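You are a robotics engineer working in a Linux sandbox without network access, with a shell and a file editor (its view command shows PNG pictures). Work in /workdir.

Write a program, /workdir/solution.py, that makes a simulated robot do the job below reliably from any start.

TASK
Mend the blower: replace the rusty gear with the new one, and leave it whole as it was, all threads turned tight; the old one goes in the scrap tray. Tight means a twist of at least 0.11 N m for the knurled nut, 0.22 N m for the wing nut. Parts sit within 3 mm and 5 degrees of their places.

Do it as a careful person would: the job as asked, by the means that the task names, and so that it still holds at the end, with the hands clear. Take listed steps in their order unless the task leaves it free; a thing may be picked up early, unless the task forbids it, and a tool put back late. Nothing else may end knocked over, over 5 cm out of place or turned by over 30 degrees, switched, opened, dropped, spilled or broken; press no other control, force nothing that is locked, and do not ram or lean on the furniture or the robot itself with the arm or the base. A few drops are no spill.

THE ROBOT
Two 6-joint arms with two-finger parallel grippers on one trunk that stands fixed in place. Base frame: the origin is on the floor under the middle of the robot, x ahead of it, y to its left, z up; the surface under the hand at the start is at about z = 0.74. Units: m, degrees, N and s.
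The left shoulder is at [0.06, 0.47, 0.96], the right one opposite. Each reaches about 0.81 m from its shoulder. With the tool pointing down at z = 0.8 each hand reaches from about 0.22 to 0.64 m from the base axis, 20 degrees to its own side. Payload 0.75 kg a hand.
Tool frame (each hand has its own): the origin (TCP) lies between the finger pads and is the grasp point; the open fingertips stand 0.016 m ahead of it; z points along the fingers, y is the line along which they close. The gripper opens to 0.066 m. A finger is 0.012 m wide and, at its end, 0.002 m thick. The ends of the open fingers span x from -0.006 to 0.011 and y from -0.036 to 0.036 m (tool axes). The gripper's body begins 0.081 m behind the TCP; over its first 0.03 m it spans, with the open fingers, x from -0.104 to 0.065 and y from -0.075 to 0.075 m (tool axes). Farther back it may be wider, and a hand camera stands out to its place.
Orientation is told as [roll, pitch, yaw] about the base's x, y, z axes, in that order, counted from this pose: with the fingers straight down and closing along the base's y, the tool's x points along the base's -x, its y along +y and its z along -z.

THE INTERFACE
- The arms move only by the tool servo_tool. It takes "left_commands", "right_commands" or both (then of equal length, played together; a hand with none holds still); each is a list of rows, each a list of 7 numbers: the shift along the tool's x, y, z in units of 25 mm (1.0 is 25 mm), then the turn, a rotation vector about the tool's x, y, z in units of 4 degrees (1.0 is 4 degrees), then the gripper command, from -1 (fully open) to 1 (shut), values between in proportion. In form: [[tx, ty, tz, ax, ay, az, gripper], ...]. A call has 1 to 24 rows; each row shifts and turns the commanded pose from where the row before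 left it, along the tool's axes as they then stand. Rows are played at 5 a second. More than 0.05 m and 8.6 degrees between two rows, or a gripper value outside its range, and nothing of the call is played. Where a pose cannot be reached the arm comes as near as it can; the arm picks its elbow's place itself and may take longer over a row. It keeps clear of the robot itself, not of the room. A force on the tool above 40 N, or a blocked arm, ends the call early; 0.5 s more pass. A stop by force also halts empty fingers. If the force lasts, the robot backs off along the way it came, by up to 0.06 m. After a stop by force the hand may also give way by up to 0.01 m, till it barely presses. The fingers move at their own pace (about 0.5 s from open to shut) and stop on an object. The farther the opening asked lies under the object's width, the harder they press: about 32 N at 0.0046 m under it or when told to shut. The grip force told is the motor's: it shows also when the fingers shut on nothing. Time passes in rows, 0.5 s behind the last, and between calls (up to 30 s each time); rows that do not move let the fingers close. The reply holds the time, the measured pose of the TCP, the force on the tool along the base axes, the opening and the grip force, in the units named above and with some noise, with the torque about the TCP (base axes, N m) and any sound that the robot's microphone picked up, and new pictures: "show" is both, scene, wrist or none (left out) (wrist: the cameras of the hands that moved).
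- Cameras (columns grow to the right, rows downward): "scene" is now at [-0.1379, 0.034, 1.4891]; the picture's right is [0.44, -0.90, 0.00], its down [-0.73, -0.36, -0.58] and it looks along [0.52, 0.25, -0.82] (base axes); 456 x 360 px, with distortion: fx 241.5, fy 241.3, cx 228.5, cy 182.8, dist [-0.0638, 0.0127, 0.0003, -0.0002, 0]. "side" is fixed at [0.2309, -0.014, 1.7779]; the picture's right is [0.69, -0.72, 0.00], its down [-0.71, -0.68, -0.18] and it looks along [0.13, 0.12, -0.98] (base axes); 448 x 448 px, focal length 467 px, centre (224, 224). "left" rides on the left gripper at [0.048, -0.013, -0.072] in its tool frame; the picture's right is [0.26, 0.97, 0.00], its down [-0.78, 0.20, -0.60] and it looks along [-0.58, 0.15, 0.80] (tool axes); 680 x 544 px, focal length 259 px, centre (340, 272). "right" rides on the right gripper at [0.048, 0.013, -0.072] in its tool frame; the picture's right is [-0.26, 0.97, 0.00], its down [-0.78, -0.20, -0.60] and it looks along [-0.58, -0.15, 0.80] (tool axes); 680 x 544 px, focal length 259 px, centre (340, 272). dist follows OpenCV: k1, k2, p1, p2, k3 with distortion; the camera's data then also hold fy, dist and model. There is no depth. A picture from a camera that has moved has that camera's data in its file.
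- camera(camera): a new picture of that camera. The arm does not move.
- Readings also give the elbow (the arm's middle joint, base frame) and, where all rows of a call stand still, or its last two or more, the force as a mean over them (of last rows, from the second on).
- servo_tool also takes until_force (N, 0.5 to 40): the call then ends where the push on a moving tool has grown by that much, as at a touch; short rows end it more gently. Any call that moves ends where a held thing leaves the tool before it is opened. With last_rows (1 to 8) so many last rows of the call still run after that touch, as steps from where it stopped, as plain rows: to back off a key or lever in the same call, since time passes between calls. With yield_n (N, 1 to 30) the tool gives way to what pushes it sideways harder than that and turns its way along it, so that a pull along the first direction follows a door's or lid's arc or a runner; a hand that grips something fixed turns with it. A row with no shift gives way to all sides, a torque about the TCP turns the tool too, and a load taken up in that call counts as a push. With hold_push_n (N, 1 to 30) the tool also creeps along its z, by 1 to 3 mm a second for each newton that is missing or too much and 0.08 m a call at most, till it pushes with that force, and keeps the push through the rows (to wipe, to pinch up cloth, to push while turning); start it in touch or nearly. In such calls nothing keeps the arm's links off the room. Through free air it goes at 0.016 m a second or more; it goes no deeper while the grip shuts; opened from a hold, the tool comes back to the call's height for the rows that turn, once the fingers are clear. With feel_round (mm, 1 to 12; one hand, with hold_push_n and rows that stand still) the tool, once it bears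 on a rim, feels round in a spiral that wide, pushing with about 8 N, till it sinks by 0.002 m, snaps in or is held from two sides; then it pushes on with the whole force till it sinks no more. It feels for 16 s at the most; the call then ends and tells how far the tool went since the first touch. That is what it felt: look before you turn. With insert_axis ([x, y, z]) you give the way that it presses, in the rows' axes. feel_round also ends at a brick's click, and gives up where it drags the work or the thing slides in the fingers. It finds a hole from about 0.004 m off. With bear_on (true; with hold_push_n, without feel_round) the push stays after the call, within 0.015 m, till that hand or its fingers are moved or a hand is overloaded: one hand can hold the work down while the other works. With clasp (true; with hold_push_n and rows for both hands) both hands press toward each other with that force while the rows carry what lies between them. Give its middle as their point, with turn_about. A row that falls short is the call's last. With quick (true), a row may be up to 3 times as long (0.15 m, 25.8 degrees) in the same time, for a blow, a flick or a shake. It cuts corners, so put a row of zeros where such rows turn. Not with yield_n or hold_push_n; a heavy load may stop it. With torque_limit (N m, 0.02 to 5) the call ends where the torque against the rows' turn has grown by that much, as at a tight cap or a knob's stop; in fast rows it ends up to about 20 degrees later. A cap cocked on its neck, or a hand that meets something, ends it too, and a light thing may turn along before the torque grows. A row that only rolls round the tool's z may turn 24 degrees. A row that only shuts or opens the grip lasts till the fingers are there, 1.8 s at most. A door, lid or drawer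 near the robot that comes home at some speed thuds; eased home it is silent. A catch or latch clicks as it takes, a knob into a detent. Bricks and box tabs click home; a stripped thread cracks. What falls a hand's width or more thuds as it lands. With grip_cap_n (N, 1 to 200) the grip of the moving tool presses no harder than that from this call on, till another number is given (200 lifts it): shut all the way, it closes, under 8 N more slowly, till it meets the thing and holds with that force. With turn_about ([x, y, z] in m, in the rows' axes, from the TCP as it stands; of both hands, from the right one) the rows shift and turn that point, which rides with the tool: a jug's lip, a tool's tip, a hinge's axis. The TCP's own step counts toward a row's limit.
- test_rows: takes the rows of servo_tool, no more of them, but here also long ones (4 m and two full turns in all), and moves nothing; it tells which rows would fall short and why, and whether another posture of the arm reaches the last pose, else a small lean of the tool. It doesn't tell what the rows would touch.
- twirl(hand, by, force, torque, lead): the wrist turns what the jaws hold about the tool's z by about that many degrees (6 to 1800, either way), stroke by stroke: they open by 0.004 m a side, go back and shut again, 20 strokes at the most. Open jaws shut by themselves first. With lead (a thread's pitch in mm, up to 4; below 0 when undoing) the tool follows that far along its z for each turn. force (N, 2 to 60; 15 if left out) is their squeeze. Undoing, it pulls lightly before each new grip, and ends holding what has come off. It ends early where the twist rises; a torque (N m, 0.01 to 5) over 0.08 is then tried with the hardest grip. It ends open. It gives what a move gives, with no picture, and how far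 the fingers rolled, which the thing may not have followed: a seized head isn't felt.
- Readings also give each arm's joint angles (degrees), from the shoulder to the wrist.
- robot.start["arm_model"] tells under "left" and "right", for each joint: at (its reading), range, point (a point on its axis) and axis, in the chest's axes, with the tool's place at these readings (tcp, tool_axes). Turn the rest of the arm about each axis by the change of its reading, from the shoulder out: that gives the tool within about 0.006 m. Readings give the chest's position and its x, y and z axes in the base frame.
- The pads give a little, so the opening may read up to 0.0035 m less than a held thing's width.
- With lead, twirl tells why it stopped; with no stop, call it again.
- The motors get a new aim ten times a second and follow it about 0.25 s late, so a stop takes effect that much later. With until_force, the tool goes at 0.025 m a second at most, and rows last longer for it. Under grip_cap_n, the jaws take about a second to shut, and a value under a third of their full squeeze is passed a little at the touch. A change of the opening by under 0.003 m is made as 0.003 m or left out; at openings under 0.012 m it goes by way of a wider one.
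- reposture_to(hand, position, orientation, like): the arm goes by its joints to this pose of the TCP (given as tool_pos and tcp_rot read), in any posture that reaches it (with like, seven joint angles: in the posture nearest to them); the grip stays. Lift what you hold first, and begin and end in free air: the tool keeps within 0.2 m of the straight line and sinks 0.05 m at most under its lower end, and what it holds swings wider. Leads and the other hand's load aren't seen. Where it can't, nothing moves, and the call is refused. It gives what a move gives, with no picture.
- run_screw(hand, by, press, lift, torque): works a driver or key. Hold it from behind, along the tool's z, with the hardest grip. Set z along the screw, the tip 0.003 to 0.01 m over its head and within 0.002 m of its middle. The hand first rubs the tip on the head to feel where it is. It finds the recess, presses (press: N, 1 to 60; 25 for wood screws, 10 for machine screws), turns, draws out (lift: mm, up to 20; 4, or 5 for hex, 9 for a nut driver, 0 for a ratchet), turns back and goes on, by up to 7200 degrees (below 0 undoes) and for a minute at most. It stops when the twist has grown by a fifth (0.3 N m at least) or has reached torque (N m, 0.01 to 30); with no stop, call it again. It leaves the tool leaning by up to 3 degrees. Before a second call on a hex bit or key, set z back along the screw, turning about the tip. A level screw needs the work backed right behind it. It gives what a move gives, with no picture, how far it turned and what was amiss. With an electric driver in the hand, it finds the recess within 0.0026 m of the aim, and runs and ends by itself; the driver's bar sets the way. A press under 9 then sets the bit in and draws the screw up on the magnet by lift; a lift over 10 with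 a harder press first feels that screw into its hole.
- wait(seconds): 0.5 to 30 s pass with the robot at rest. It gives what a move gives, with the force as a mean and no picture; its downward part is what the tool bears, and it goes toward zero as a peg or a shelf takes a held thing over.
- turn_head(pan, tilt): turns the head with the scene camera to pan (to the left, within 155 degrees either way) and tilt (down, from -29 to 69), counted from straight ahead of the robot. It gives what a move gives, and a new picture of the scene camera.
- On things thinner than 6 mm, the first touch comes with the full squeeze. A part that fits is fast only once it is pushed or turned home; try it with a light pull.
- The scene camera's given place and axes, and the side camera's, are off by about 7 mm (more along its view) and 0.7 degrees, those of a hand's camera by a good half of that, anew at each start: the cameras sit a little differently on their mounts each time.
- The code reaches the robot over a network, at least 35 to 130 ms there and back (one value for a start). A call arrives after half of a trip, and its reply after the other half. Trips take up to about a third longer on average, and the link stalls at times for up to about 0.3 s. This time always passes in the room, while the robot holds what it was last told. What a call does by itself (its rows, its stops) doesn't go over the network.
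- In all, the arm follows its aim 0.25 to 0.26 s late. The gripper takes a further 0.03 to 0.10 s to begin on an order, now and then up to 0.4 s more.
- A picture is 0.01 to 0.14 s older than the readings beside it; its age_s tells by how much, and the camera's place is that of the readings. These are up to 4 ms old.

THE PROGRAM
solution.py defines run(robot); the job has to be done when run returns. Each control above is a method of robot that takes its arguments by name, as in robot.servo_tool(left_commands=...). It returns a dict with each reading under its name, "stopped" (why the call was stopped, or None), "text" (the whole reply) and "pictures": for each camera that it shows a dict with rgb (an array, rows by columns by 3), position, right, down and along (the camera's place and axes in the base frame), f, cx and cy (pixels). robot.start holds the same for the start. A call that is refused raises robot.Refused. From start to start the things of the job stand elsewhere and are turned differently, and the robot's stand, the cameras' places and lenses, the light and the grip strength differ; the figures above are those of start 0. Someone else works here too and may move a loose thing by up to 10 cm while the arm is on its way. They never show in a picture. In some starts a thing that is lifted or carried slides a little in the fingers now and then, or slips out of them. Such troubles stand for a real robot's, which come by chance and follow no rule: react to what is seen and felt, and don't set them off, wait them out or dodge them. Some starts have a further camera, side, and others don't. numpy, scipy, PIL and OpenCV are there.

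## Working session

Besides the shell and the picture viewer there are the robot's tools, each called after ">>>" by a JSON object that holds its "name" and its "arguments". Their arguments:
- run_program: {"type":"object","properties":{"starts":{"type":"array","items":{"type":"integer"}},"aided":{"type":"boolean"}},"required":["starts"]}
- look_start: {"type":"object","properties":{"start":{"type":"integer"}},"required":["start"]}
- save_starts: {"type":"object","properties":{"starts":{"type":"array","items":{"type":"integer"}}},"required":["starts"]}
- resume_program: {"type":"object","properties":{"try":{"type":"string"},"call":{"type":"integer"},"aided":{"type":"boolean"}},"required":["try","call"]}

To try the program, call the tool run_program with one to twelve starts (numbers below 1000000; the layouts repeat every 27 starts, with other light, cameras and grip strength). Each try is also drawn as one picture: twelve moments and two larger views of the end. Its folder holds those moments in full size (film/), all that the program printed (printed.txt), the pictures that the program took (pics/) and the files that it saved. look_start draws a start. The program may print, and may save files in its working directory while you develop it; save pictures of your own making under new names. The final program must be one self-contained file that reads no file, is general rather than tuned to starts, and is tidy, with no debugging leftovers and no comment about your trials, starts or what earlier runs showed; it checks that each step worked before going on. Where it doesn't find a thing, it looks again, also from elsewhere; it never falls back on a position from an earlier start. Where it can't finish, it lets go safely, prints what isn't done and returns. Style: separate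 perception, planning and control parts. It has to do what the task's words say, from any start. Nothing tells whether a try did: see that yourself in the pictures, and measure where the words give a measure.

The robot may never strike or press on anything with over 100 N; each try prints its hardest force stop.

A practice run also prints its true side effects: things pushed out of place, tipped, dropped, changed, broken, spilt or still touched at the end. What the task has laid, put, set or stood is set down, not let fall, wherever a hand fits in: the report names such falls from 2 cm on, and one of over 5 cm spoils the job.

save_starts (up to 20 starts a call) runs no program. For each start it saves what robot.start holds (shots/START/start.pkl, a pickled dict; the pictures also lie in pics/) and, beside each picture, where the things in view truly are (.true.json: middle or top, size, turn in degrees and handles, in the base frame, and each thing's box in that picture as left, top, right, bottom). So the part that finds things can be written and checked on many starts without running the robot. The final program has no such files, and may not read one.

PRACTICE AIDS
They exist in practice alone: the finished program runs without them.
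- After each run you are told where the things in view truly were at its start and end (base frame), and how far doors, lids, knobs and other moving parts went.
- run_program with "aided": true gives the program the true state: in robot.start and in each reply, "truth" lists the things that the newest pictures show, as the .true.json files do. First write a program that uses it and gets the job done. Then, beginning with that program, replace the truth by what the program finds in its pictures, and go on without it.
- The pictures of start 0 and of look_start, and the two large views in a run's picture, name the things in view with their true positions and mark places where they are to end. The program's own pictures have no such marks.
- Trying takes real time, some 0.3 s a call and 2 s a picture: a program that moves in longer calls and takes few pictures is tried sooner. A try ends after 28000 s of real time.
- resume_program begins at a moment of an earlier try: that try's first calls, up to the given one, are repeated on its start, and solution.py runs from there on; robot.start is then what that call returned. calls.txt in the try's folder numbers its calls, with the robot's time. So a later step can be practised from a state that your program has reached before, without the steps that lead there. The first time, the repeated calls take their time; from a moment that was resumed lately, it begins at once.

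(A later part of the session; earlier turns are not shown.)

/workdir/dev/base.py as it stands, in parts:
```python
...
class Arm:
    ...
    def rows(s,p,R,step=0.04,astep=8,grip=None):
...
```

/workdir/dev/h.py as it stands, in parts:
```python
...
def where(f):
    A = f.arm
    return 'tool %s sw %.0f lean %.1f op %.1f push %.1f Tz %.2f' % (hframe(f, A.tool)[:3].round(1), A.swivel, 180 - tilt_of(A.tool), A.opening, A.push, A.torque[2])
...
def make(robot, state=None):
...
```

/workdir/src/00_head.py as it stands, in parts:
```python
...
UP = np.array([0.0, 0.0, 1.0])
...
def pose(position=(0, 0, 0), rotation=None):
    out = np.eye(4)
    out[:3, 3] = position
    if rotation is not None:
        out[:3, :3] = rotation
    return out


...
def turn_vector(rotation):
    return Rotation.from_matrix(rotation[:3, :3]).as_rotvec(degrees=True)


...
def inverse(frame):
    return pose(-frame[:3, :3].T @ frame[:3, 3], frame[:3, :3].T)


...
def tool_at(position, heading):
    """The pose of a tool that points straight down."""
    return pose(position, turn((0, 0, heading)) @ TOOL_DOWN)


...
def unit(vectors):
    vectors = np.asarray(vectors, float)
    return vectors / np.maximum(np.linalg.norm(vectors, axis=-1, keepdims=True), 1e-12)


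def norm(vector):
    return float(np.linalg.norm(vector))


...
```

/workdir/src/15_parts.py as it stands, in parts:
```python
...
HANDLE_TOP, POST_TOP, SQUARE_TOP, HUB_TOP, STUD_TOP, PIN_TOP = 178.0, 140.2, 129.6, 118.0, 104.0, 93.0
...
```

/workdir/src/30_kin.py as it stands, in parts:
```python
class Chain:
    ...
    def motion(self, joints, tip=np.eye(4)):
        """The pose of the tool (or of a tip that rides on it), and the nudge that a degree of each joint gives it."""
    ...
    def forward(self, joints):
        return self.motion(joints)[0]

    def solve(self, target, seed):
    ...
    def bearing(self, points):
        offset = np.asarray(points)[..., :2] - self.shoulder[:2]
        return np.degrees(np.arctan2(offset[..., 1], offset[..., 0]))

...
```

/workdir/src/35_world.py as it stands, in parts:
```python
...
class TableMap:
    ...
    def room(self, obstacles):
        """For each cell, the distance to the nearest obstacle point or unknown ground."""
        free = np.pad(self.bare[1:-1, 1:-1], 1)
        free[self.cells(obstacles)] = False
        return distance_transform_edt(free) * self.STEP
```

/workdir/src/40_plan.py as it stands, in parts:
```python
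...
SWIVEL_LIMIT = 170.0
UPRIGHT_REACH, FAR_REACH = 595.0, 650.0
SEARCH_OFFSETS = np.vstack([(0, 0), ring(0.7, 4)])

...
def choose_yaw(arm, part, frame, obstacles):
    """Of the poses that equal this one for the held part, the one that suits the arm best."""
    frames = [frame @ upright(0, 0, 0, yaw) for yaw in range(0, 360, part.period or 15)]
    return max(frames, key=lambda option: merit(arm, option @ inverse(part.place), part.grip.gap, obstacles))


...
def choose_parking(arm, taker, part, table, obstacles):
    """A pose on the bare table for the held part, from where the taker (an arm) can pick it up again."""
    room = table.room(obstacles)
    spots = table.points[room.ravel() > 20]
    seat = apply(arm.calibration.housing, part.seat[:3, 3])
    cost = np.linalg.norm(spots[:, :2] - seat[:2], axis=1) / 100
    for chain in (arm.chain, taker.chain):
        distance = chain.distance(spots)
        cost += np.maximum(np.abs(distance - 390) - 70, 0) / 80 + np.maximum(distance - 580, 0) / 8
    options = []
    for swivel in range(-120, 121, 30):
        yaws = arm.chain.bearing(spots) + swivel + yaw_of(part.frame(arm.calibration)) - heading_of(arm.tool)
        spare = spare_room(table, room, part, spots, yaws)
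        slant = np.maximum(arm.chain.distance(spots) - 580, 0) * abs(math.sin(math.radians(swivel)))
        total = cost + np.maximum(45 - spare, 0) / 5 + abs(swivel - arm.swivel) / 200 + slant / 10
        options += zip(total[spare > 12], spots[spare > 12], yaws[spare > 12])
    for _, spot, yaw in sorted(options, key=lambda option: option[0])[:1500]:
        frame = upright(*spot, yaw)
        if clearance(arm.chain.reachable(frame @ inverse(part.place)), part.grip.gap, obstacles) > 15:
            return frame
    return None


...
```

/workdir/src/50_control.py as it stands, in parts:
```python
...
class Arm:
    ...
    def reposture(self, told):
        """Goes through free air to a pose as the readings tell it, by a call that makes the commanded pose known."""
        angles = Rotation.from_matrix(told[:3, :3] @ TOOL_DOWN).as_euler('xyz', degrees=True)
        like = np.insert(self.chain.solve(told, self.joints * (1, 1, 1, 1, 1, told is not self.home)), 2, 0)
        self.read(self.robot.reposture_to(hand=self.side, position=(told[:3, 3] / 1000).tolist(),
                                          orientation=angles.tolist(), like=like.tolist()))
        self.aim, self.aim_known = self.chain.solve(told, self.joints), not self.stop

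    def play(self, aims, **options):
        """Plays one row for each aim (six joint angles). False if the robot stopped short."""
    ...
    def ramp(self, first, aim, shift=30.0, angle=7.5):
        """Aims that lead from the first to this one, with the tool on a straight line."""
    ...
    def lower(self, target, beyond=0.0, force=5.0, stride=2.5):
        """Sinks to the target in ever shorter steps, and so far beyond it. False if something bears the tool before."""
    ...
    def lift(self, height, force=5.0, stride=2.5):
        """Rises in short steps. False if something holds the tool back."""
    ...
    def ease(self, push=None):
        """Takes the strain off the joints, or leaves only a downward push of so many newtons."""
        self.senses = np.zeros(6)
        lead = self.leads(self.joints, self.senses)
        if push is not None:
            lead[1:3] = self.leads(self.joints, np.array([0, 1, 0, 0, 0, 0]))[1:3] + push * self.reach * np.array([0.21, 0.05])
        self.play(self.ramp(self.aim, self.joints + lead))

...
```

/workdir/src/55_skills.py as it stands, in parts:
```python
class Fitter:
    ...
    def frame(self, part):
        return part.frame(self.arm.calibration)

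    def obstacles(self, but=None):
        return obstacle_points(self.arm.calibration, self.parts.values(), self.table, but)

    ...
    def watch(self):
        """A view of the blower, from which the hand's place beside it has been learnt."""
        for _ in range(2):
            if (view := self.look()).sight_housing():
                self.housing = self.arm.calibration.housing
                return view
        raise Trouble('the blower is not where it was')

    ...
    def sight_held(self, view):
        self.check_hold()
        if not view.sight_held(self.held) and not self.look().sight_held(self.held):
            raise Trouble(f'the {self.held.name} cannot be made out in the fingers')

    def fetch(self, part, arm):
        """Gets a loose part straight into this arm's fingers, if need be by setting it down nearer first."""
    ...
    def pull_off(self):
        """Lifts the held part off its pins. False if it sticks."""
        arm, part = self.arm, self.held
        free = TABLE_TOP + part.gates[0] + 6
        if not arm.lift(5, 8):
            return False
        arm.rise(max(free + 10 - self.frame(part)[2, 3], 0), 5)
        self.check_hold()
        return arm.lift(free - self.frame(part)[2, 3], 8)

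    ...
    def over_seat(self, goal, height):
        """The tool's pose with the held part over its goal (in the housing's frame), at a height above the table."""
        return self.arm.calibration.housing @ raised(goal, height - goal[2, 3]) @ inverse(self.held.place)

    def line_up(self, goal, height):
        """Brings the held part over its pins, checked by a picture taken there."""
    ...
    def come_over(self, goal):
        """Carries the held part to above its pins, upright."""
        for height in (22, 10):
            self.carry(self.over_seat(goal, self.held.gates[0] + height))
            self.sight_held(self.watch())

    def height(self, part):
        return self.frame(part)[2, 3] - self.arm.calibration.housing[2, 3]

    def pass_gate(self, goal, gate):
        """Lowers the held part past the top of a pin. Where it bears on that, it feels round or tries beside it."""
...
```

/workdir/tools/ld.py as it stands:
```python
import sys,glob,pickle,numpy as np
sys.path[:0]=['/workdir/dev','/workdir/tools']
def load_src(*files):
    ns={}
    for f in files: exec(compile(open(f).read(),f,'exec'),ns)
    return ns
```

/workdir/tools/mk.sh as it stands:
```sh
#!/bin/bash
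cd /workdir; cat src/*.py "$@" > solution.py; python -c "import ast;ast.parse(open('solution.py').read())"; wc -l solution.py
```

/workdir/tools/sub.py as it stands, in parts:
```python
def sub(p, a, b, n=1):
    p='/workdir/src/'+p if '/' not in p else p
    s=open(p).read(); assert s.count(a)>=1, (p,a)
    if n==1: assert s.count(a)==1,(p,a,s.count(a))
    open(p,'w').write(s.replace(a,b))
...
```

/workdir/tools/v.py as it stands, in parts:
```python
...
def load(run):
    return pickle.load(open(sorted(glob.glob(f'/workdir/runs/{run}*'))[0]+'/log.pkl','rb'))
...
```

```bash
cd /workdir; sed -n 545,600p runs/048_start0/printed.txt | cut -c1-200; echo ......; sed -n 490,520p runs/048_start7/printed.txt | cut -c1-200; echo .....; sed -n 570,625p runs/048_start7/printed.txt | cut -c1-200
```

```text
  unwound 335 tool [-83.7  -2.4 121.9] sw -93 lean 0.9 op 27.4 push -0.9 Tz 0.52 z 93.1
  unwound 333 tool [-83.7  -2.4 121.9] sw -94 lean 0.9 op 27.4 push -1.8 Tz 0.60 z 93.1
   #159 housing doubt 0.1 sup 0.92 len 1184 [ 0.9 -0.5 -0.2] [-0.  -0.   0.1] cpu 0.1
   #159 inner wing nut sup 0.91 len 380 col 0.80 d [-0.1  0.1  0.2] [-0.   0.   4.2] at [-85.9  -0.1  93.3] yaw 175.8 tilt 0.0
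Done: put on the inner wing nut.
SAVED s13 call 1124 t 1326.0
 find crank [call 1124 t 1326]
   #160 crank sup 0.78 len 423 col 0.75 d [1.3 1.7 1. ] [0.1 0.  0.8] at [-220.7   76.5    0.2] yaw -30.6 tilt 0.1
 grasp crank [call 1130 t 1334]
   #161 crank sup 0.79 len 746 col 0.72 d [-0.6  0.1  0.6] [ 0.1  0.1 -0.2] at [-221.1   76.9    0.8] yaw -30.8 tilt 0.1
    lower True n=5 miss [ 0.7 -0.2 -0.3  0. ] tool [-221.6   76.3   23.1] sw -89 lean 0.1 op 41.8 push 0.5 Tz 0.05
   #162 crank sup 0.66 len 688 col 0.68 d [-0.2 -0.1 -0.3] [ 0.1  0.  -0. ] at [-221.3   76.9    0.5] yaw -30.8 tilt 0.1
    lower True n=2 miss [ 1.2  0.  -0.2  0.1] tool [-221.9   75.8   18.7] sw -89 lean 0.1 op 41.8 push 0.4 Tz 0.08
    settle True n=3 miss [-0.1 -0.3  0.3  0.2] tool [-221.6   77.1   18.3] sw -90 lean 0.4 op 41.8 push -0.4 Tz 0.03
    grip 31.7 sq 32.0
   #163 crank (held) sup 0.64 len 623 col 0.67 d [ 0.2  0.2 -0.5] [ 0.2 -0.1  0.1] at [-222.5   75.6   13.2] yaw -30.9 tilt 0.2
   #164 housing doubt 0.1 sup 0.89 len 646 [-0.  -0.6 -0.3] [-0.1  0.   0.1] cpu 0.0
   #164 crank wheel sup 0.78 len 225 col 0.63 d [ 0.  -0.1 -0.2] [ 0.2  0.7 -0.3] at [-40.1  -0.3  61.6] yaw -0.4 tilt 0.4
 put_on crank -0.35864799262112257 [call 1152 t 1359]
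   #165 housing doubt 0.1 sup 0.87 len 477 [-0.1 -0.3  0.5] [-0.  0. -0.] cpu 0.0
   #165 crank (held) sup 0.81 len 786 col 0.60 d [ 0.  -0.  -0.1] [-0.8  0.  -0.4] at [-39.4  -1.1 161.4] yaw -90.9 tilt 1.0
   #166 housing doubt 0.1 sup 0.86 len 455 [ 0.1 -0.   0.1] [ 0.  -0.  -0.1] cpu 0.0
   #166 crank (held) sup 0.77 len 730 col 0.62 d [-0.  -0.   0.1] [-0.1  0.  -0. ] at [-40.   -1.5 151.3] yaw -90.6 tilt 0.5
 pass_gate 129.6 [call 1156 t 1362]
    lower True n=4 miss [-0.3  0.1 -0.7 -0.2] tool [-40.2   0.7 151.4] sw -123 lean 1.0 op 31.7 push 0.2 Tz 0.01
   #167 housing doubt 0.1 sup 0.90 len 534 [ 0.2 -0.   0. ] [-0.  -0.   0.1] cpu 0.0
   #167 crank (held) sup 0.77 len 705 col 0.65 d [-0.1 -0.1  0.2] [-0.   0.1  0.1] at [-39.9   0.2 133.5] yaw -90.2 tilt 0.4
    lower False n=3 miss [-0.1 -0.4 -3.6 -0.2] tool [-40.7   0.8 147.2] sw -123 lean 1.2 op 31.7 push 8.2 Tz -0.01
   [1166] stopped in row 2 (left hand): it sank and bears again, or is held from two sides; the commanded pose is now th ['the left tool went since the first touch: [0.0008, 0.0001, -0.0077]']
   #168 housing doubt 0.1 sup 0.90 len 606 [ 0.1  0.1 -0.1] [0. 0. 0.] cpu 0.0
   #168 crank (held) REJECTED sup 0.33 len 323 col 0.48 d [-0.6  0.3  1.4] [ 0.7 -3.   0.4] at [-39.5   1.6 123.1] yaw -89.5 tilt 2.7
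   #168 crank (held) sup 0.67 len 707 col 0.57 d [ 2.3 -0.2  1.6] [ -0.3 -14.1  -0.8] at [-40.   -0.9 123.8] yaw -90.7 tilt 13.6
Trouble: the crank does not go onto its pins.
SAVED t01 call 1168 t 1384.9
 recover [call 1168 t 1385]
    lift True tool [-40.8   1.6 144.5] sw -123 lean 1.8 op 31.7 push -10.4 Tz 0.00
    lift True tool [-39.7   2.8 178.3] sw -123 lean 2.7 op 31.7 push -11.2 Tz -0.01
 park [call 1170 t 1390]
   #169 crank (held) sup 0.68 len 693 col 0.57 d [ 0.4 -0.3  0.2] [0.3 0.3 0.4] at [-40.1   0.5 160. ] yaw -90.7 tilt 13.0
   #171 crank (held) sup 0.68 len 706 col 0.62 d [-0.   0.7 -0.1] [ 0.6  0.  -0.2] at [-232.4  123.5   18.2] yaw -57.7 tilt 0.4
    lower False n=5 miss [ 0.1 -0.  -1.3  0. ] tool [-234.7  123.3   17.3] sw -97 lean 12.9 op 31.7 push 5.7 Tz 0.09
   #172 crank sup 0.91 len 920 col 0.68 d [-0.9 -1.3 -1.4] [-0.1  0.3 -1.2] at [-236.   124.4   -0.1] yaw -59.2 tilt 0.3
 find crank [call 1188 t 1410]
   #173 crank sup 0.84 len 474 col 0.73 d [ 0.9  1.1 -0.6] [-0.   0.1 -0.5] at [-234.6  124.2   -0.7] yaw -59.7 tilt 0.1
 grasp crank [call 1191 t 1412]
   #174 crank sup 0.86 len 800 col 0.65 d [-0.5 -1.1  1.1] [-0.   0.2  0.3] at [-235.7  124.1    0.4] yaw -59.3 tilt 0.2
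    lower True n=5 miss [-0.3 -0.3  0.6 -0.4] tool [-235.8  124.4   21.8] sw -123 lean 0.2 op 41.8 push 0.2 Tz 0.03
   #175 crank sup 0.77 len 817 col 0.60 d [-0.4  0.1  0.3] [-0.   0.4 -0. ] at [-235.8  124.4    0.6] yaw -59.4 tilt 0.4
    lower True n=2 miss [ 0.1  0.2  1.2 -0.1] tool [-235.7  124.3   17.5] sw -123 lean 0.1 op 41.8 push 0.6 Tz 0.09
    settle True n=0 miss [ 0.1  0.2  1.2 -0.1] tool [-235.7  124.3   17.5] sw -123 lean 0.1 op 41.8 push 0.6 Tz 0.09
    grip 31.3 sq 31.6
   #176 crank (held) sup 0.77 len 749 col 0.58 d [ 0.1  0.  -0.4] [-0.3  0.1 -0.1] at [-236.8  123.1   11.5] yaw -59.7 tilt 0.8
   #177 housing doubt 0.1 sup 0.89 len 628 [-0.2 -0.1 -0.1] [-0.  0. -0.] cpu 0.0
   #177 crank wheel sup 0.79 len 237 col 0.65 d [ 0.  -0.  -0.2] [-0.1 -0.2 -0.1] at [-40.1  -0.3  61.4] yaw -0.5 tilt 0.2
 put_on crank -0.4884722392505836 [call 1208 t 1432]
   #178 housing doubt 0.1 sup 0.86 len 466 [ 0.3 -0.2  0.4] [-0. -0. -0.] cpu 0.0
......
 start_nut inner wing nut [call 954 t 1183]
   #146 housing doubt 0.1 sup 0.95 len 905 [-0.1 -0.4  0.2] [-0.1 -0.1  0.1] cpu 0.1
   #146 inner wing nut (held) sup 0.87 len 402 col 0.76 d [ 0.3  0.2 -0.3] [ 1.1 -0.6  0.4] at [-87.5   0.9 124.9] yaw -137.1 tilt 1.0
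   #147 housing doubt 0.1 sup 0.95 len 874 [-0.  -0.   0.2] [ 0. -0. -0.] cpu 0.0
   #147 inner wing nut (held) sup 0.88 len 401 col 0.74 d [ 0.1 -0.  -0.2] [-0.1  0.1 -0.1] at [-87.4   0.9 115.3] yaw -137.2 tilt 0.2
    lower True n=3 miss [-0.6 -1.   0.1 -0. ] tool [-86.7   0.2 127. ] sw 169 lean 2.0 op 17.4 push 1.0 Tz 0.02
   #148 housing doubt 0.1 sup 0.91 len 825 [ 0.3 -0.2 -0.3] [ 0.  -0.1 -0.1] cpu 0.0
   #148 inner wing nut (held) sup 0.84 len 389 col 0.74 d [ 0.  -0.  -0.1] [-0.1  0.   0.1] at [-87.4   0.6 107.1] yaw -137.3 tilt 0.4
    settle False n=8 miss [ 1.  -0.9  2.3  0.1] tool [-86.4  -1.2 124.9] sw 169 lean 2.0 op 17.4 push -6.6 Tz 0.02
   #149 housing doubt 0.1 sup 0.92 len 821 [-0.   0.1  0.4] [ 0.  0. -0.] cpu 0.0
   #149 inner wing nut (held) sup 0.82 len 382 col 0.74 d [ 0.  0. -0.] [ 0.  0. -0.] at [-86.8  -1.1 104.4] yaw -137.5 tilt 0.1
    settle True n=6 miss [ 0.2 -0.2 -1.2  0.1] tool [-85.7  -0.4 128.5] sw 169 lean 2.1 op 17.4 push -7.6 Tz -0.01
   #150 housing doubt 0.1 sup 0.93 len 864 [-0.4  0.1 -0.1] [0.  0.1 0. ] cpu 0.0
   #150 inner wing nut (held) sup 0.85 len 388 col 0.75 d [-0. -0.  0.] [-0.2  0.  -0. ] at [-85.9  -0.2 108.3] yaw -137.5 tilt 0.4
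    lower False n=5 miss [-0.2  0.3  0.1 -0.1] tool [-85.3  -0.1 121.1] sw 169 lean 2.1 op 16.9 push 5.0 Tz 0.01
    lift True tool [-85.2   0.8 128.1] sw -170 lean 1.7 op 2.9 push -7.8 Tz -0.04
Trouble: the inner wing nut slipped out of the fingers.
SAVED t02 call 1007 t 1235.7
 recover [call 1007 t 1236]
 find_fallen inner wing nut [call 1009 t 1238]
   #151 housing doubt 0.1 sup 0.90 len 1136 [0.3 0.  0.1] [ 0.1 -0.  -0.1] cpu 0.1
   #151 inner wing nut sup 0.85 len 421 col 0.74 d [-0.  -0.1 -0.1] [ 1.  -0.2  0.4] at [-86.1   0.  100.9] yaw -115.6 tilt 1.0
 screw_down inner wing nut [call 1012 t 1241]
   #152 housing doubt 0.1 sup 0.93 len 1481 [0.5 0.8 0.3] [ 0.1 -0.1  0.1] cpu 0.1
   #152 inner wing nut sup 0.86 len 441 col 0.81 d [ 0.2  0.1 -0.6] [-0.1  0.  -0.4] at [-86.   -0.2 100.3] yaw -116.0 tilt 0.9
   #153 housing doubt 0.1 sup 0.93 len 1286 [-0.3 -0.2 -0. ] [ 0.   0.  -0.1] cpu 0.0
   #153 inner wing nut sup 0.82 len 394 col 0.81 d [ 0.  -0.1 -0.3] [ 0.  -0.   0.2] at [-86.1   0.  100.3] yaw -115.8 tilt 0.1
    settle True n=0 miss [-0.5 -1.2 -1.   0. ] tool [-87.2   0.4 127.4] sw 9 lean 0.0 op 26.0 push 1.0 Tz -0.01
  unwound 2070 tool [-87.   -0.3 126.9] sw -170 lean 0.2 op 26.2 push -2.2 Tz 0.08 z 100.0
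   #154 housing doubt 0.1 sup 0.88 len 559 [-0.1 -0.1 -0.2] [ 0.  -0.  -0.2] cpu 0.0
   #154 inner wing nut sup 0.83 len 398 col 0.82 d [-0.1 -0.  -0.4] [ 0.  -0.  -2.1] at [-85.9  -0.1  99.6] yaw 112.9 tilt 0.0
.....
 find crank [call 1115 t 1388]
   #165 crank sup 0.68 len 489 col 0.73 d [ 2.5 -1.1  0.2] [-0.2 -0.  -0.5] at [-231.7  -70.1   -0.6] yaw -84.2 tilt 0.2
 grasp crank [call 1121 t 1396]
   #166 crank sup 0.86 len 791 col 0.87 d [-1.1 -1.   1. ] [-0.2  0.2  0.2] at [-232.7  -69.2    0.4] yaw -84.0 tilt 0.3
    lower True n=5 miss [-1.3  0.  -0.6 -0.1] tool [-232.8  -67.9   23.1] sw 30 lean 0.8 op 42.0 push 1.3 Tz 0.03
   #167 crank sup 0.76 len 643 col 0.87 d [-0.9 -0.6 -1.8] [-0.1  0.4  0.3] at [-233.4  -68.4   -1.4] yaw -83.7 tilt 0.4
    lower True n=3 miss [-1.8 -0.3 -0.7 -0.4] tool [-233.9  -66.6   17.3] sw 30 lean 1.0 op 42.0 push 1.9 Tz 0.04
    settle False n=8 miss [ 1.4  0.8 -0.3 -0.6] tool [-232.5  -69.7   16.9] sw 30 lean 0.3 op 41.8 push 10.3 Tz 0.08
    grip 31.7 sq 28.2
   #168 crank (held) sup 0.81 len 621 col 0.86 d [-0.4 -0.6 -0.1] [-0.   1.6  1.3] at [-237.8  -71.1    9.6] yaw -82.3 tilt 1.0
   #169 housing doubt 0.1 sup 0.89 len 580 [-0.6  0.3 -0.1] [0.  0.1 0. ] cpu 0.0
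   #169 crank wheel sup 0.77 len 119 col 0.71 d [ 0.  0. -0.] [ 0.3 -0.1  0.4] at [-40.1   0.1  61.7] yaw 0.3 tilt 0.3
 put_on crank 0.3253723200608576 [call 1149 t 1428]
   #170 housing doubt 0.1 sup 0.96 len 663 [0.3 0.5 0.4] [ 0.1 -0.1  0.1] cpu 0.0
   #170 crank (held) sup 0.82 len 608 col 0.84 d [0.1 0.1 0.1] [-0.  -0.3 -0. ] at [-39.4  -1.  159.7] yaw -89.8 tilt 0.6
   #171 housing doubt 0.1 sup 0.94 len 625 [0.5 0.3 0. ] [ 0.  -0.   0.1] cpu 0.0
   #171 crank (held) sup 0.82 len 599 col 0.83 d [0.  0.  0.1] [-0.  0. -0.] at [-39.5  -0.8 149.5] yaw -89.8 tilt 0.3
 pass_gate 129.6 [call 1153 t 1431]
    lower True n=4 miss [ 0.6 -0.7  4.7  0. ] tool [-40.2  -1.2 145.9] sw 39 lean 1.5 op 31.7 push -2.4 Tz 0.05
   #172 housing doubt 0.1 sup 0.96 len 699 [-0.2  0.2  0.1] [-0.   0.  -0.1] cpu 0.0
   #172 crank (held) sup 0.82 len 607 col 0.86 d [-0.  -0.1 -0. ] [-0.   0.1  0.1] at [-40.7  -0.8 127.8] yaw -89.6 tilt 0.3
    settle True n=3 miss [ 0.  -0.2 -0.1 -0.1] tool [-39.6  -0.7 150.8] sw 39 lean 1.3 op 31.7 push -9.0 Tz 0.01
   #173 housing doubt 0.1 sup 0.90 len 597 [-0.4 -0.4 -0.4] [-0.1  0.1  0. ] cpu 0.0
   #173 crank (held) sup 0.76 len 566 col 0.85 d [0. 0. 0.] [-0.1 -0.  -0. ] at [-40.    0.2 133.1] yaw -89.6 tilt 0.3
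    lower False n=4 miss [-0.4  0.5 -2.  -0.1] tool [-39.   -0.2 145.6] sw 39 lean 1.2 op 31.7 push 6.3 Tz 0.01
   [1168] stopped in row 2 (left hand): it sank and bears again, or is held from two sides; the commanded pose is now th ['the left tool went since the first touch: [-0.0003, 0.0018, -0.0064]']
   #174 housing doubt 0.1 sup 0.87 len 558 [ 0.2 -0.1  0.1] [-0. -0.  0.] cpu 0.0
   #174 crank (held) sup 0.48 len 357 col 0.76 d [ 0.1 -0.3  2.5] [-0.5  5.1  0. ] at [-41.2   0.  123.7] yaw -89.9 tilt 7.0
Trouble: the crank does not go onto its pins.
SAVED t03 call 1170 t 1451.7
 recover [call 1170 t 1452]
    lift True tool [-40.5  -0.8 144.8] sw 39 lean 1.3 op 31.7 push -10.6 Tz 0.01
    lift True tool [-39.7  -0.1 178.1] sw 39 lean 2.1 op 31.7 push -10.6 Tz 0.02
 park [call 1172 t 1455]
   #175 crank (held) sup 0.42 len 312 col 0.77 d [0.2 0.4 1.9] [0.6 2.1 0.5] at [-40.6  -0.1 169.1] yaw -89.4 tilt 9.6
   #177 crank (held) sup 0.56 len 456 col 0.82 d [-0.1  0.1  0.5] [ 0.5  6.  -0.4] at [-231.1  -67.4   21.1] yaw -82.8 tilt 6.1
    lower False n=4 miss [ 0.8 -0.3 -3.4  0.2] tool [-231.   -66.7   16.5] sw 24 lean 8.4 op 31.7 push 14.1 Tz -0.03
   #178 crank sup 0.81 len 879 col 0.74 d [-0.5  0.4 -4.9] [-0.4  0.2 -0.7] at [-230.8  -68.2   -1.3] yaw -83.5 tilt 0.5
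 find crank [call 1190 t 1476]
   #179 crank sup 0.85 len 622 col 0.83 d [0.1 0.4 0.6] [ 0.1 -0.2  0.1] at [-230.4  -68.2   -0.6] yaw -83.4 tilt 0.2
 grasp crank [call 1193 t 1478]
   #180 crank sup 0.80 len 731 col 0.86 d [-0.1 -0.6  0.2] [-0.2  0.   0.1] at [-231.1  -68.2   -0.5] yaw -83.3 tilt 0.2
    lower True n=6 miss [-1.   0.2  0.5 -0.1] tool [-230.9  -67.2   21.1] sw 30 lean 0.2 op 41.6 push 0.7 Tz 0.02
   #181 crank sup 0.75 len 638 col 0.87 d [-1.  -0.4 -1.1] [-0.1  0.4  0.2] at [-231.6  -67.2   -1.6] yaw -83.1 tilt 0.5
    lower True n=2 miss [ 1.6 -1.6 -0.5 -0.2] tool [-233.   -69.    16.9] sw 30 lean 0.9 op 41.8 push 2.1 Tz -0.07
    settle False n=8 miss [ 0.6  0.4 -0.1 -0.9] tool [-231.2  -67.8   16.6] sw 31 lean 0.2 op 42.7 push 13.7 Tz 0.10
    grip 31.5 sq 27.9
   #182 crank (held) sup 0.83 len 644 col 0.87 d [-2.  -0.6 -0.1] [-0.1  1.7  0.6] at [-232.4  -67.4    9.1] yaw -82.4 tilt 1.2
   #183 housing doubt 0.1 sup 0.91 len 575 [ 0.4  0.1 -0.2] [ 0. -0. -0.] cpu 0.0
   #183 crank wheel sup 0.76 len 135 col 0.72 d [0. 0. 0.] [0.1 0.  0.1] at [-40.1   0.1  61.7] yaw 0.4 tilt 0.3
 put_on crank 0.44323178952993203 [call 1219 t 1506]
   #184 housing doubt 0.1 sup 0.91 len 587 [-0.   0.5  0.2] [ 0.  -0.   0.1] cpu 0.0
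   #184 crank (held) sup 0.81 len 604 col 0.84 d [-0.   0.1 -0.1] [ 0.3 -0.1 -0. ] at [-40.9  -0.8 160.1] yaw -89.6 tilt 0.4
   #185 housing doubt 0.1 sup 0.92 len 576 [-0.2  0.1  0.6] [0.  0.  0.1] cpu 0.0
   #185 crank (held) sup 0.80 len 593 col 0.84 d [-0. -0. -0.] [ 0.1 -0.   0. ] at [-39.4   0.8 156.3] yaw -89.7 tilt 0.5
 pass_gate 129.6 [call 1223 t 1509]
```

```bash
cd /workdir; cat > dev/map.py <<'EOF'
@guarded
def run(robot):
    f = make(robot)
    for A in f.arms: A.reposture(A.home)
    A = f.arms[0]
    first = True
    for z in (757, 900):
      print('z', z)
      for x in (180, 210, 240, 270, 300, 330, 400):
        line = ''
        for y0 in (0,):
            ys = list(range(620, -300, -40))
            last = A.chain.forward(A.aim); rows = []
            for y in ys:
                T = tool_at((x, y, z), A.chain.bearing(np.array([x, y])))
                st = inverse(last) @ T; last = T
                rows.append([*(st[:3, 3] / 25), *(turn_vector(st) / 4), -1])
            r = robot.test_rows(left_commands=np.array(rows).tolist())
            print(x, {k: v for k, v in r.items() if k != 'pictures'} if first else r['text'][:1500]); first = False
EOF
tools/mk.sh dev/h.py dev/map.py
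```

```text
2042 solution.py
```

>>> {"name": "run_program", "arguments": {"starts": [10], "aided": true}}

```text
start 10: the program ran to its end; ended at 3 s after 16 calls; force stops 0; side effects: none; picture: runs/049_start10/film.png
truly, at the start (base frame, m): blower housing middle [0.373, 0.236, 0.81], turned -120.0 degrees; new gear middle [0.301, 0.505, 0.757], turned 144.0 degrees; crank wheel middle [0.403, 0.288, 0.836], turned -120.0 degrees; gear bridge middle [0.387, 0.26, 0.83], turned -120.0 degrees; crank middle [0.37, 0.306, 0.886], turned 150.0 degrees; knurled nut middle [0.403, 0.288, 0.879], turned -120.0 degrees; wing nut middle [0.426, 0.328, 0.846], turned -120.0 degrees; wing nut middle [0.348, 0.192, 0.846], turned -120.0 degrees; rusty gear middle [0.383, 0.252, 0.808], turned -120.0 degrees; tray top [0.344, -0.089, 0.744], turned -72.0 degrees
truly, at the end (base frame, m): blower housing middle [0.373, 0.236, 0.81], turned -120.0 degrees; new gear middle [0.301, 0.505, 0.757], turned 144.0 degrees; crank wheel middle [0.403, 0.288, 0.836], turned -120.0 degrees; gear bridge middle [0.387, 0.26, 0.83], turned -120.0 degrees; crank middle [0.37, 0.306, 0.886], turned 150.0 degrees; knurled nut middle [0.403, 0.288, 0.879], turned -120.0 degrees; wing nut middle [0.426, 0.328, 0.846], turned -120.0 degrees; wing nut middle [0.348, 0.192, 0.846], turned -120.0 degrees; rusty gear middle [0.383, 0.252, 0.808], turned -120.0 degrees; tray top [0.344, -0.089, 0.744], turned -72.0 degrees
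op': [0.344, -0.089, 0.744], 'size': [0.134, 0.094], 'yaw': -72.0}]}
210 left hand would fall short: row 1, 2, 3, 4, 5, 6, 7, 8, 9, 10, 11, 12, 13, 14, 15, 16, 17, 18, 19, 20, 21, 22, 23 (row 1: the arm would meet the robot's body; short by 0.007 m and 1.0 degrees; no clear posture reaches the last pose from here)
240 left hand would fall short: row 10, 11, 12, 13, 14, 15, 16, 17, 18, 19, 20, 21, 22, 23 (row 10: the arm would meet the robot's body; short by 0.04 m and 6.0 degrees; no clear posture reaches the last pose from here)
270 left hand would fall short: row 19, 20, 21, 22, 23 (row 19: joint 2 at its end (1 is at the shoulder); short by 0.01 m and 0.0 degrees; no clear posture reaches the last pose from here)
300 left hand would fall short: row 19, 20, 21, 22, 23 (row 19: joint 2 at its end (1 is at the shoulder); short by 0.022 m and 1.0 degrees; no clear posture reaches the last pose from here)
330 left hand would fall short: row 19, 20, 21, 22, 23 (row 19: joint 2 at its end (1 is at the shoulder); short by 0.036 m and 1.0 degrees; no clear posture reaches the last pose from here)
400 left hand would fall short: row 18, 19, 20, 21, 22, 23 (row 18: joint 2 at its end (1 is at the shoulder); short by 0.037 m and 2.0 degrees; no clear posture reaches the last pose from here)
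z 900
180 left hand would fall short: row 20, 21, 22, 23 (row 20: the arm is stretched; short by 0.034 m and 1.0 degrees; no clear posture reaches the last pose from here)
210 left hand would fall short: row 20, 21, 22, 23 (row 20: the arm is stretched; short by 0.041 m and 1.0 degrees; no clear posture reaches the last pose from here)
240 left hand would fall short: row 19, 20, 21, 22, 23 (row 19: the arm is stretched; short by 0.01 m and 0.0 degrees; no clear posture reaches the last pose from here)
270 left hand would fall short: row 19, 20, 21, 22, 23 (row 19: the arm is stretched; short by 0.02 m and 1.0 degrees; no clear posture reaches the last pose from here)
300 left hand would fall short: row 19, 20, 21, 22, 23 (row 19: the arm is stretched; short by 0.033 m and 1.0 degrees; no clear posture reaches the last pose from here)
330 left hand would fall short: row 18, 19, 20, 21, 22, 23 (row 18: the arm is stretched; short by 0.007 m and 0.0 degrees; no clear posture reaches the last pose from here)
400 left hand would fall short: row 17, 18, 19, 20, 21, 22, 23 (row 17: the arm is stretched; short by 0.01 m and 1.0 degrees; no clear posture reaches the last pose from here)
```

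```bash
cd /workdir; cut -c1-420 runs/049_start10/printed.txt | head -5; python - <<'EOF'
import sys; sys.path.insert(0,'tools')
import pickle,numpy as np,glob
from ld import load_src
ns=load_src(*sorted(glob.glob('src/*.py')))
st=pickle.load(open('shots/10/start.pkl','rb'))
print(st['arm_model']['left'])
c=ns['Chain'](st,'left')
for p in [(210,620,757),(240,260,757),(240,300,757),(250,92,765),(270,92,757),(270,-100,757),(400,-60,757),(229+60,470,757)]:
    T=ns['tool_at'](p,c.bearing(np.array(p)))
    print(p,c.solve(T,np.array([c.bearing(np.array(p))*-1,20,60,0,100,0.])).round(1))
EOF
```

```text
z 757
180 {'stopped': None, 'text': "left hand would fall short: row 1, 2, 3, 4, 5, 6, 7, 8, 9, 10, 11, 12, 13, 14, 15, 16, 17, 18, 19, 20, 21, 22, 23 (row 1: the arm would meet the robot's body; short by 0.013 m and 2.0 degrees; no clear posture reaches the last pose from here)", 'left hand would fall short': "row 1, 2, 3, 4, 5, 6, 7, 8, 9, 10, 11, 12, 13, 14, 15, 16, 17, 18, 19, 20, 21, 22, 23 (row 1: the arm would meet 
210 left hand would fall short: row 1, 2, 3, 4, 5, 6, 7, 8, 9, 10, 11, 12, 13, 14, 15, 16, 17, 18, 19, 20, 21, 22, 23 (row 1: the arm would meet the robot's body; short by 0.007 m and 1.0 degrees; no clear posture reaches the last pose from here)
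240 left hand would fall short: row 10, 11, 12, 13, 14, 15, 16, 17, 18, 19, 20, 21, 22, 23 (row 10: the arm would meet the robot's body; short by 0.04 m and 6.0 degrees; no clear posture reaches the last pose from here)
270 left hand would fall short: row 19, 20, 21, 22, 23 (row 19: joint 2 at its end (1 is at the shoulder); short by 0.01 m and 0.0 degrees; no clear posture reaches the last pose from here)
{'at': [10.76, -7.51, 0.0, 88.65, 0.01, 99.46, 10.62], 'range': [[-175.0, 175.0], [-104.0, 70.0], [0.0, 0.0], [2.0, 178.0], [-175.0, 175.0], [-105.0, 126.0], [-175.0, 175.0]], 'point': [[0.06, 0.47, -0.048], [0.06, 0.47, 0.0], [0.06, 0.47, 0.0], [0.0795, 0.4663, 0.3052], [0.2736, 0.4294, 0.336], [0.3707, 0.411, 0.3514], [0.3696, 0.4112, 0.2466]], 'axis': [[0.0, 0.0, -1.0], [0.1866, 0.9824, 0.0], [0.0, 0.0, 0.0], [0.1866, 0.9824, 0.0], [-0.9707, 0.1844, -0.1539], [0.1867, 0.9824, -0.0002], [0.0105, -0.0018, 0.9999]], 'slides': [False, False, False, False, False, False, False], 'tcp': [0.3687, 0.4113, 0.1516], 'tool_axes': [[-1.0, 0.0016, 0.0097], [0.0016, 1.0, 0.0018], [-0.0097, 0.0018, -1.0]]}
(210, 620, 757) [-4.500e+01  1.170e+01  1.502e+02 -0.000e+00  1.820e+01 -1.000e-01]
(240, 260, 757) [ 4.930e+01  1.770e+01  1.369e+02 -0.000e+00  2.540e+01 -1.000e-01]
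(240, 300, 757) [ 4.33e+01  1.49e+01  1.43e+02 -0.00e+00  2.22e+01 -1.00e-01]
(250, 92, 765) [ 6.330e+01  3.300e+01  1.026e+02 -0.000e+00  4.440e+01 -1.000e-01]
(270, 92, 757) [ 6.090e+01  3.530e+01  1.001e+02 -0.000e+00  4.460e+01 -1.000e-01]
(270, -100, 757) [69.8 79.1 11.2 -0.  89.7 -0. ]
(400, -60, 757) [57.3 85.7 -2.3 -0.  96.2 -0. ]
(289, 470, 757) [-0.000e+00  1.320e+01  1.468e+02 -0.000e+00  2.010e+01 -1.000e-01]
```

View /workdir/runs/048_start10/film.png

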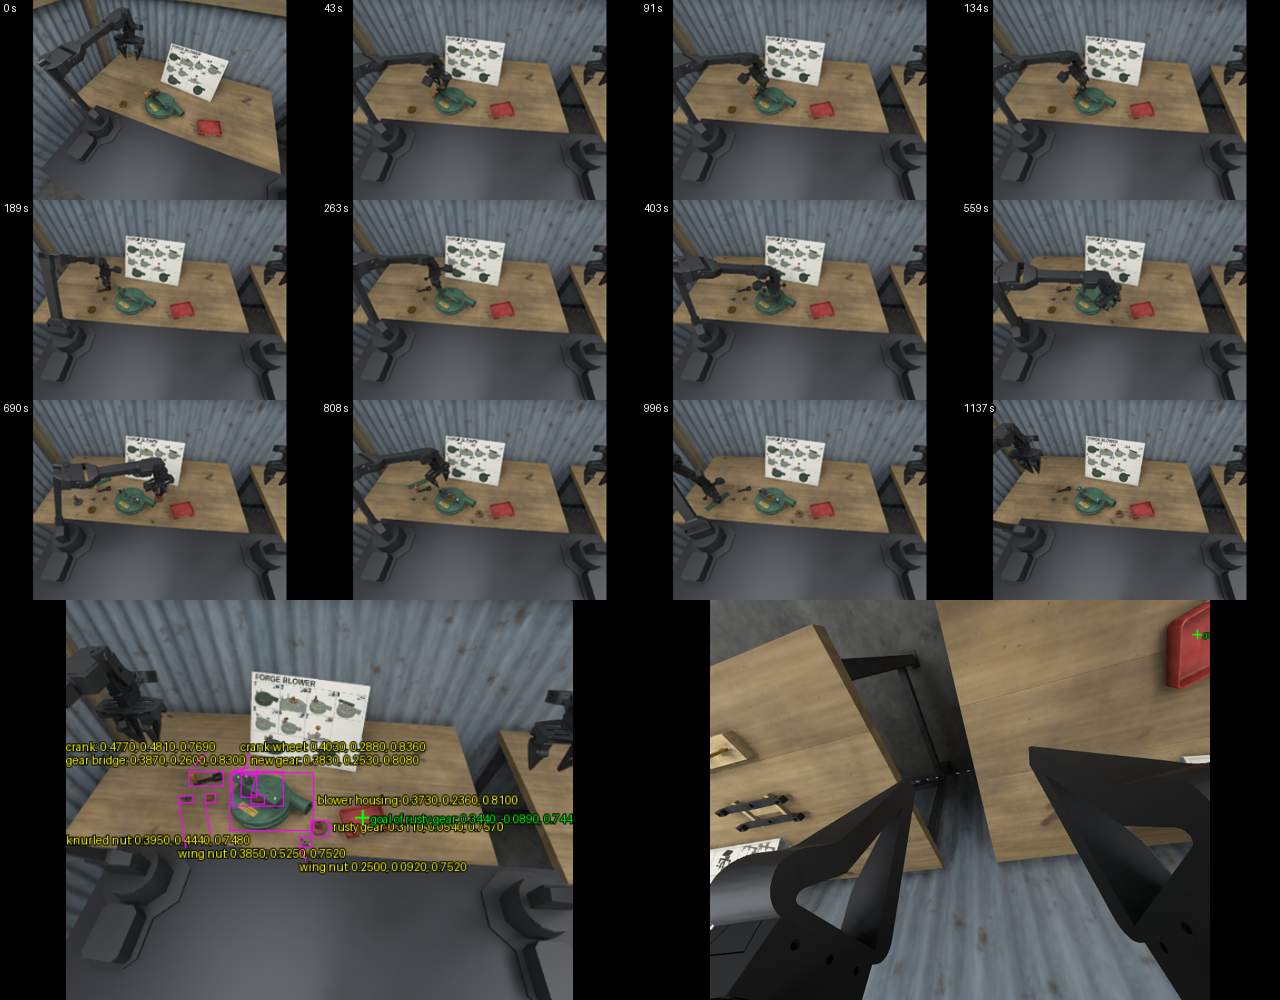

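```bash
cd /workdir; cat tools/sub.py; PYTHONPATH=tools python - <<'EOF'
from sub import *
sub('src/40_plan.py', "    spots = table.points[room.ravel() > 20]\n", "    spots = table.points[(room.ravel() > 20) & (table.points[:, 0] > DECK_EDGE + 100)]\n")
sub('src/40_plan.py', "UPRIGHT_REACH, FAR_REACH = 595.0, 650.0\n", "UPRIGHT_REACH, FAR_REACH, DECK_EDGE = 595.0, 650.0, 200.0\n")
sub('src/55_skills.py', "        if not arm.lift(5, 8):\n", "        if not arm.lift(5, 16):\n")
sub('src/55_skills.py', "return arm.lift(free - self.frame(part)[2, 3], 8)", "return arm.lift(free - self.frame(part)[2, 3], 16)")
EOF
cat > dev/w1.py <<'EOF'
def circle(f, push, radii, per=8, slack=(0.15, 0.3)):
    A = f.arm
    A.ease(push); print('  eased', where(f))
    centre = A.aim.copy(); sl = A.chain.motion(A.joints, A.tip)[1]
    z0 = f.height(f.held); p0 = f.frame(f.held)[:3, 3]
    out = unit(np.r_[(p0 - A.chain.shoulder)[:2], 0]); tan = np.cross(UP, out)
    g = np.array([norm(sl[:2, 0]), norm(sl[:2, 4])])
    for r in radii:
        for k in range(per):
            a = 2 * math.pi * k / per
            aim = centre.copy(); amp = r / g + slack
            aim[0] += amp[0] * math.sin(a); aim[4] += amp[1] * math.cos(a)
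            A.play(A.ramp(A.aim, aim))
            d = f.frame(f.held)[:3, 3] - p0
            print('    r %.1f a %3d rad %5.2f tan %5.2f z %5.2f push %.1f' % (r, math.degrees(a), d @ out, d @ tan, d[2], A.push), (A.aim - A.joints).round(2))
            if d[2] < -1.5: return True
    return False
@guarded
def run(robot):
    f = make(robot, '/workdir/runs/048_start10/s10.state'); A = f.arm; part = f.parts['bridge']
    f.fetch(part, A)
    housing = A.calibration.housing
    goal = inverse(housing) @ choose_yaw(A, part, housing @ part.seat, f.obstacles())
    f.come_over(goal); f.pass_gate(goal, SQUARE_TOP)
    for off, push in (((0, 1.3), 3), ((1.3, 0), 2), ((-1.3, 0), 3), ((0, -1.3), 2), ((1, 1), 4), ((-1, -1), 1)):
        print('== off', off, 'push', push)
        g = pose((*off, 0)) @ goal
        f.line_up(g, HUB_TOP + 3)
        if not A.lower(f.over_seat(g, HUB_TOP - 4), 0, 3, 1.5):
            print(' result', circle(f, push, (0.7, 1.4, 2.1, 2.8)))
        f.sight_held(f.watch())
        A.lift(HUB_TOP + 5 - f.height(part), 16)
EOF
tools/mk.sh dev/h.py dev/w1.py
```

```text
def sub(p, a, b, n=1):
    p='/workdir/src/'+p if '/' not in p else p
    s=open(p).read(); assert s.count(a)>=1, (p,a)
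    if n==1: assert s.count(a)==1,(p,a,s.count(a))
    open(p,'w').write(s.replace(a,b))
def between(p, a, b, new):
    p='/workdir/src/'+p if '/' not in p else p
    s=open(p).read(); i=s.index(a); j=s.index(b,i+1) if b else len(s)
    open(p,'w').write(s[:i]+new+s[j:])
2055 solution.py
```

>>> {"name": "resume_program", "arguments": {"try": "048_start10", "call": 677, "aided": true}}

```text
start 10: the program ran to its end; ended at 1086 s after 350 calls; force stops 1, the hardest at 40 N; side effects: fb bridge is still touched; picture: runs/050_start10/film.png
truly, at the start (base frame, m): blower housing middle [0.373, 0.236, 0.81], turned -120.0 degrees; new gear middle [0.301, 0.505, 0.757], turned 144.0 degrees; crank wheel middle [0.403, 0.288, 0.836], turned -120.0 degrees; gear bridge middle [0.387, 0.26, 0.83], turned -120.0 degrees; crank middle [0.37, 0.306, 0.886], turned 150.0 degrees; knurled nut middle [0.403, 0.288, 0.879], turned -120.0 degrees; wing nut middle [0.426, 0.328, 0.846], turned -120.0 degrees; wing nut middle [0.348, 0.192, 0.846], turned -120.0 degrees; rusty gear middle [0.383, 0.252, 0.808], turned -120.0 degrees; tray top [0.344, -0.089, 0.744], turned -72.0 degrees
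truly, at the end (base frame, m): blower housing middle [0.373, 0.236, 0.81], turned -120.0 degrees; new gear middle [0.383, 0.253, 0.808], turned 110.0 degrees; crank wheel middle [0.402, 0.288, 0.836], turned -119.0 degrees; gear bridge middle [0.388, 0.258, 0.866], turned -120.0 degrees; crank middle [0.477, 0.481, 0.769], turned 116.0 degrees; knurled nut middle [0.395, 0.444, 0.748], turned 61.0 degrees; wing nut middle [0.385, 0.525, 0.752], turned -81.0 degrees; wing nut middle [0.25, 0.092, 0.752], turned -126.0 degrees; rusty gear middle [0.311, 0.054, 0.757], turned -150.0 degrees; tray top [0.344, -0.089, 0.744], turned -72.0 degrees; blower leaflet middle [0.689, 0.133, 0.873], turned -99.0 degrees; scrap tray middle [0.344, -0.089, 0.754], turned -72.0 degrees
miss [ 0.2 -1.5  1.6 -0.2] tool [ -9.7  -2.1 136.5] sw -85 lean 0.5 op 37.4 push -6.1 Tz -0.01
    lower False n=5 miss [-1.2  0.1 -1.4 -0.2] tool [ -9.   -0.3 132.4] sw -85 lean 1.1 op 37.4 push 5.9 Tz 0.04
  eased tool [ -8.9  -0.3 132.4] sw -85 lean 1.1 op 37.4 push 5.5 Tz 0.06
    r 0.7 a   0 rad  0.16 tan -0.07 z  0.11 push 4.0 [ 0.08 -0.06 -0.28 -0.26  0.53  0.3 ]
    r 0.7 a  45 rad  0.10 tan  0.01 z  0.01 push 3.3 [ 0.27 -0.06 -0.3  -0.26  0.41  0.31]
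    r 0.7 a  90 rad  0.11 tan -0.30 z -0.02 push 3.5 [ 0.12 -0.08 -0.28  0.11  0.04  0.09]
    r 0.7 a 135 rad  0.36 tan -0.26 z -0.03 push 5.6 [ 0.05 -0.07 -0.31  0.12 -0.19  0.08]
    r 0.7 a 180 rad  0.50 tan -0.29 z -0.02 push 3.9 [-0.13 -0.09 -0.28  0.12 -0.35  0.08]
    r 0.7 a 225 rad  0.53 tan -0.16 z -0.02 push 4.4 [-0.29 -0.09 -0.27  0.12 -0.21  0.1 ]
    r 0.7 a 270 rad  0.57 tan -0.28 z -0.00 push 4.6 [-0.21 -0.08 -0.28 -0.24  0.16  0.15]
    r 0.7 a 315 rad  0.21 tan  0.08 z -0.00 push 2.7 [-0.09 -0.03 -0.37 -0.24  0.53  0.1 ]
    r 1.4 a   0 rad  0.05 tan -0.08 z -0.00 push 1.8 [ 0.01 -0.07 -0.3  -0.12  0.72 -0.04]
    r 1.4 a  45 rad  0.07 tan -0.26 z -0.01 push 0.0 [ 0.18 -0.07 -0.29 -0.    0.52  0.01]
    r 1.4 a  90 rad  0.14 tan -0.79 z -0.30 push -0.6 [ 0.21 -0.17 -0.21 -0.01 -0.04  0.05]
    r 1.4 a 135 rad  0.39 tan -0.75 z -0.31 push 3.7 [ 0.11 -0.16 -0.24 -0.   -0.4   0.04]
    r 1.4 a 180 rad  0.48 tan -0.70 z -0.31 push 3.4 [-0.13 -0.17 -0.22 -0.   -0.6   0.05]
    r 1.4 a 225 rad  0.50 tan -0.38 z -0.30 push 5.5 [-0.28 -0.16 -0.22 -0.13 -0.4   0.23]
    r 1.4 a 270 rad  0.72 tan -0.48 z -0.21 push 5.9 [-0.4  -0.13 -0.25 -0.12  0.17  0.09]
    r 1.4 a 315 rad  0.29 tan -0.45 z -0.19 push 3.2 [-0.23 -0.12 -0.27 -0.25  0.56  0.13]
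    r 2.1 a   0 rad -2.05 tan -0.64 z -0.04 push 0.2 [ 0.02 -0.03 -0.37 -0.31  0.45  0.37]
    r 2.1 a  45 rad -2.27 tan -0.68 z -0.15 push 2.8 [ 0.22 -0.07 -0.32 -0.07  0.08  0.12]
    r 2.1 a  90 rad -1.82 tan -0.93 z -0.17 push 5.7 [ 0.26 -0.09 -0.3   0.07 -0.44  0.04]
    r 2.1 a 135 rad  0.99 tan -1.36 z -1.42 push 3.8 [ 0.14 -0.24 -0.36 -0.1  -0.11  0.04]
    r 2.1 a 180 rad  0.85 tan -1.33 z -1.52 push 4.0 [-0.18 -0.23 -0.4  -0.1  -0.34  0.04]
 result True
   #30 housing doubt 0.1 sup 0.93 len 859 [ 0.1 -0.  -0.2] [ 0. -0.  0.] cpu 0.0
   #30 gear bridge (held) sup 0.93 len 733 col 0.80 d [ 0.1  0.  -0.1] [ 0.5 -0.2 -0. ] at [ -8.    0.9 114. ] yaw -0.0 tilt 8.0
    lift True tool [ -7.2   1.2 139.4] sw -86 lean 1.7 op 37.4 push -13.8 Tz -0.03
```

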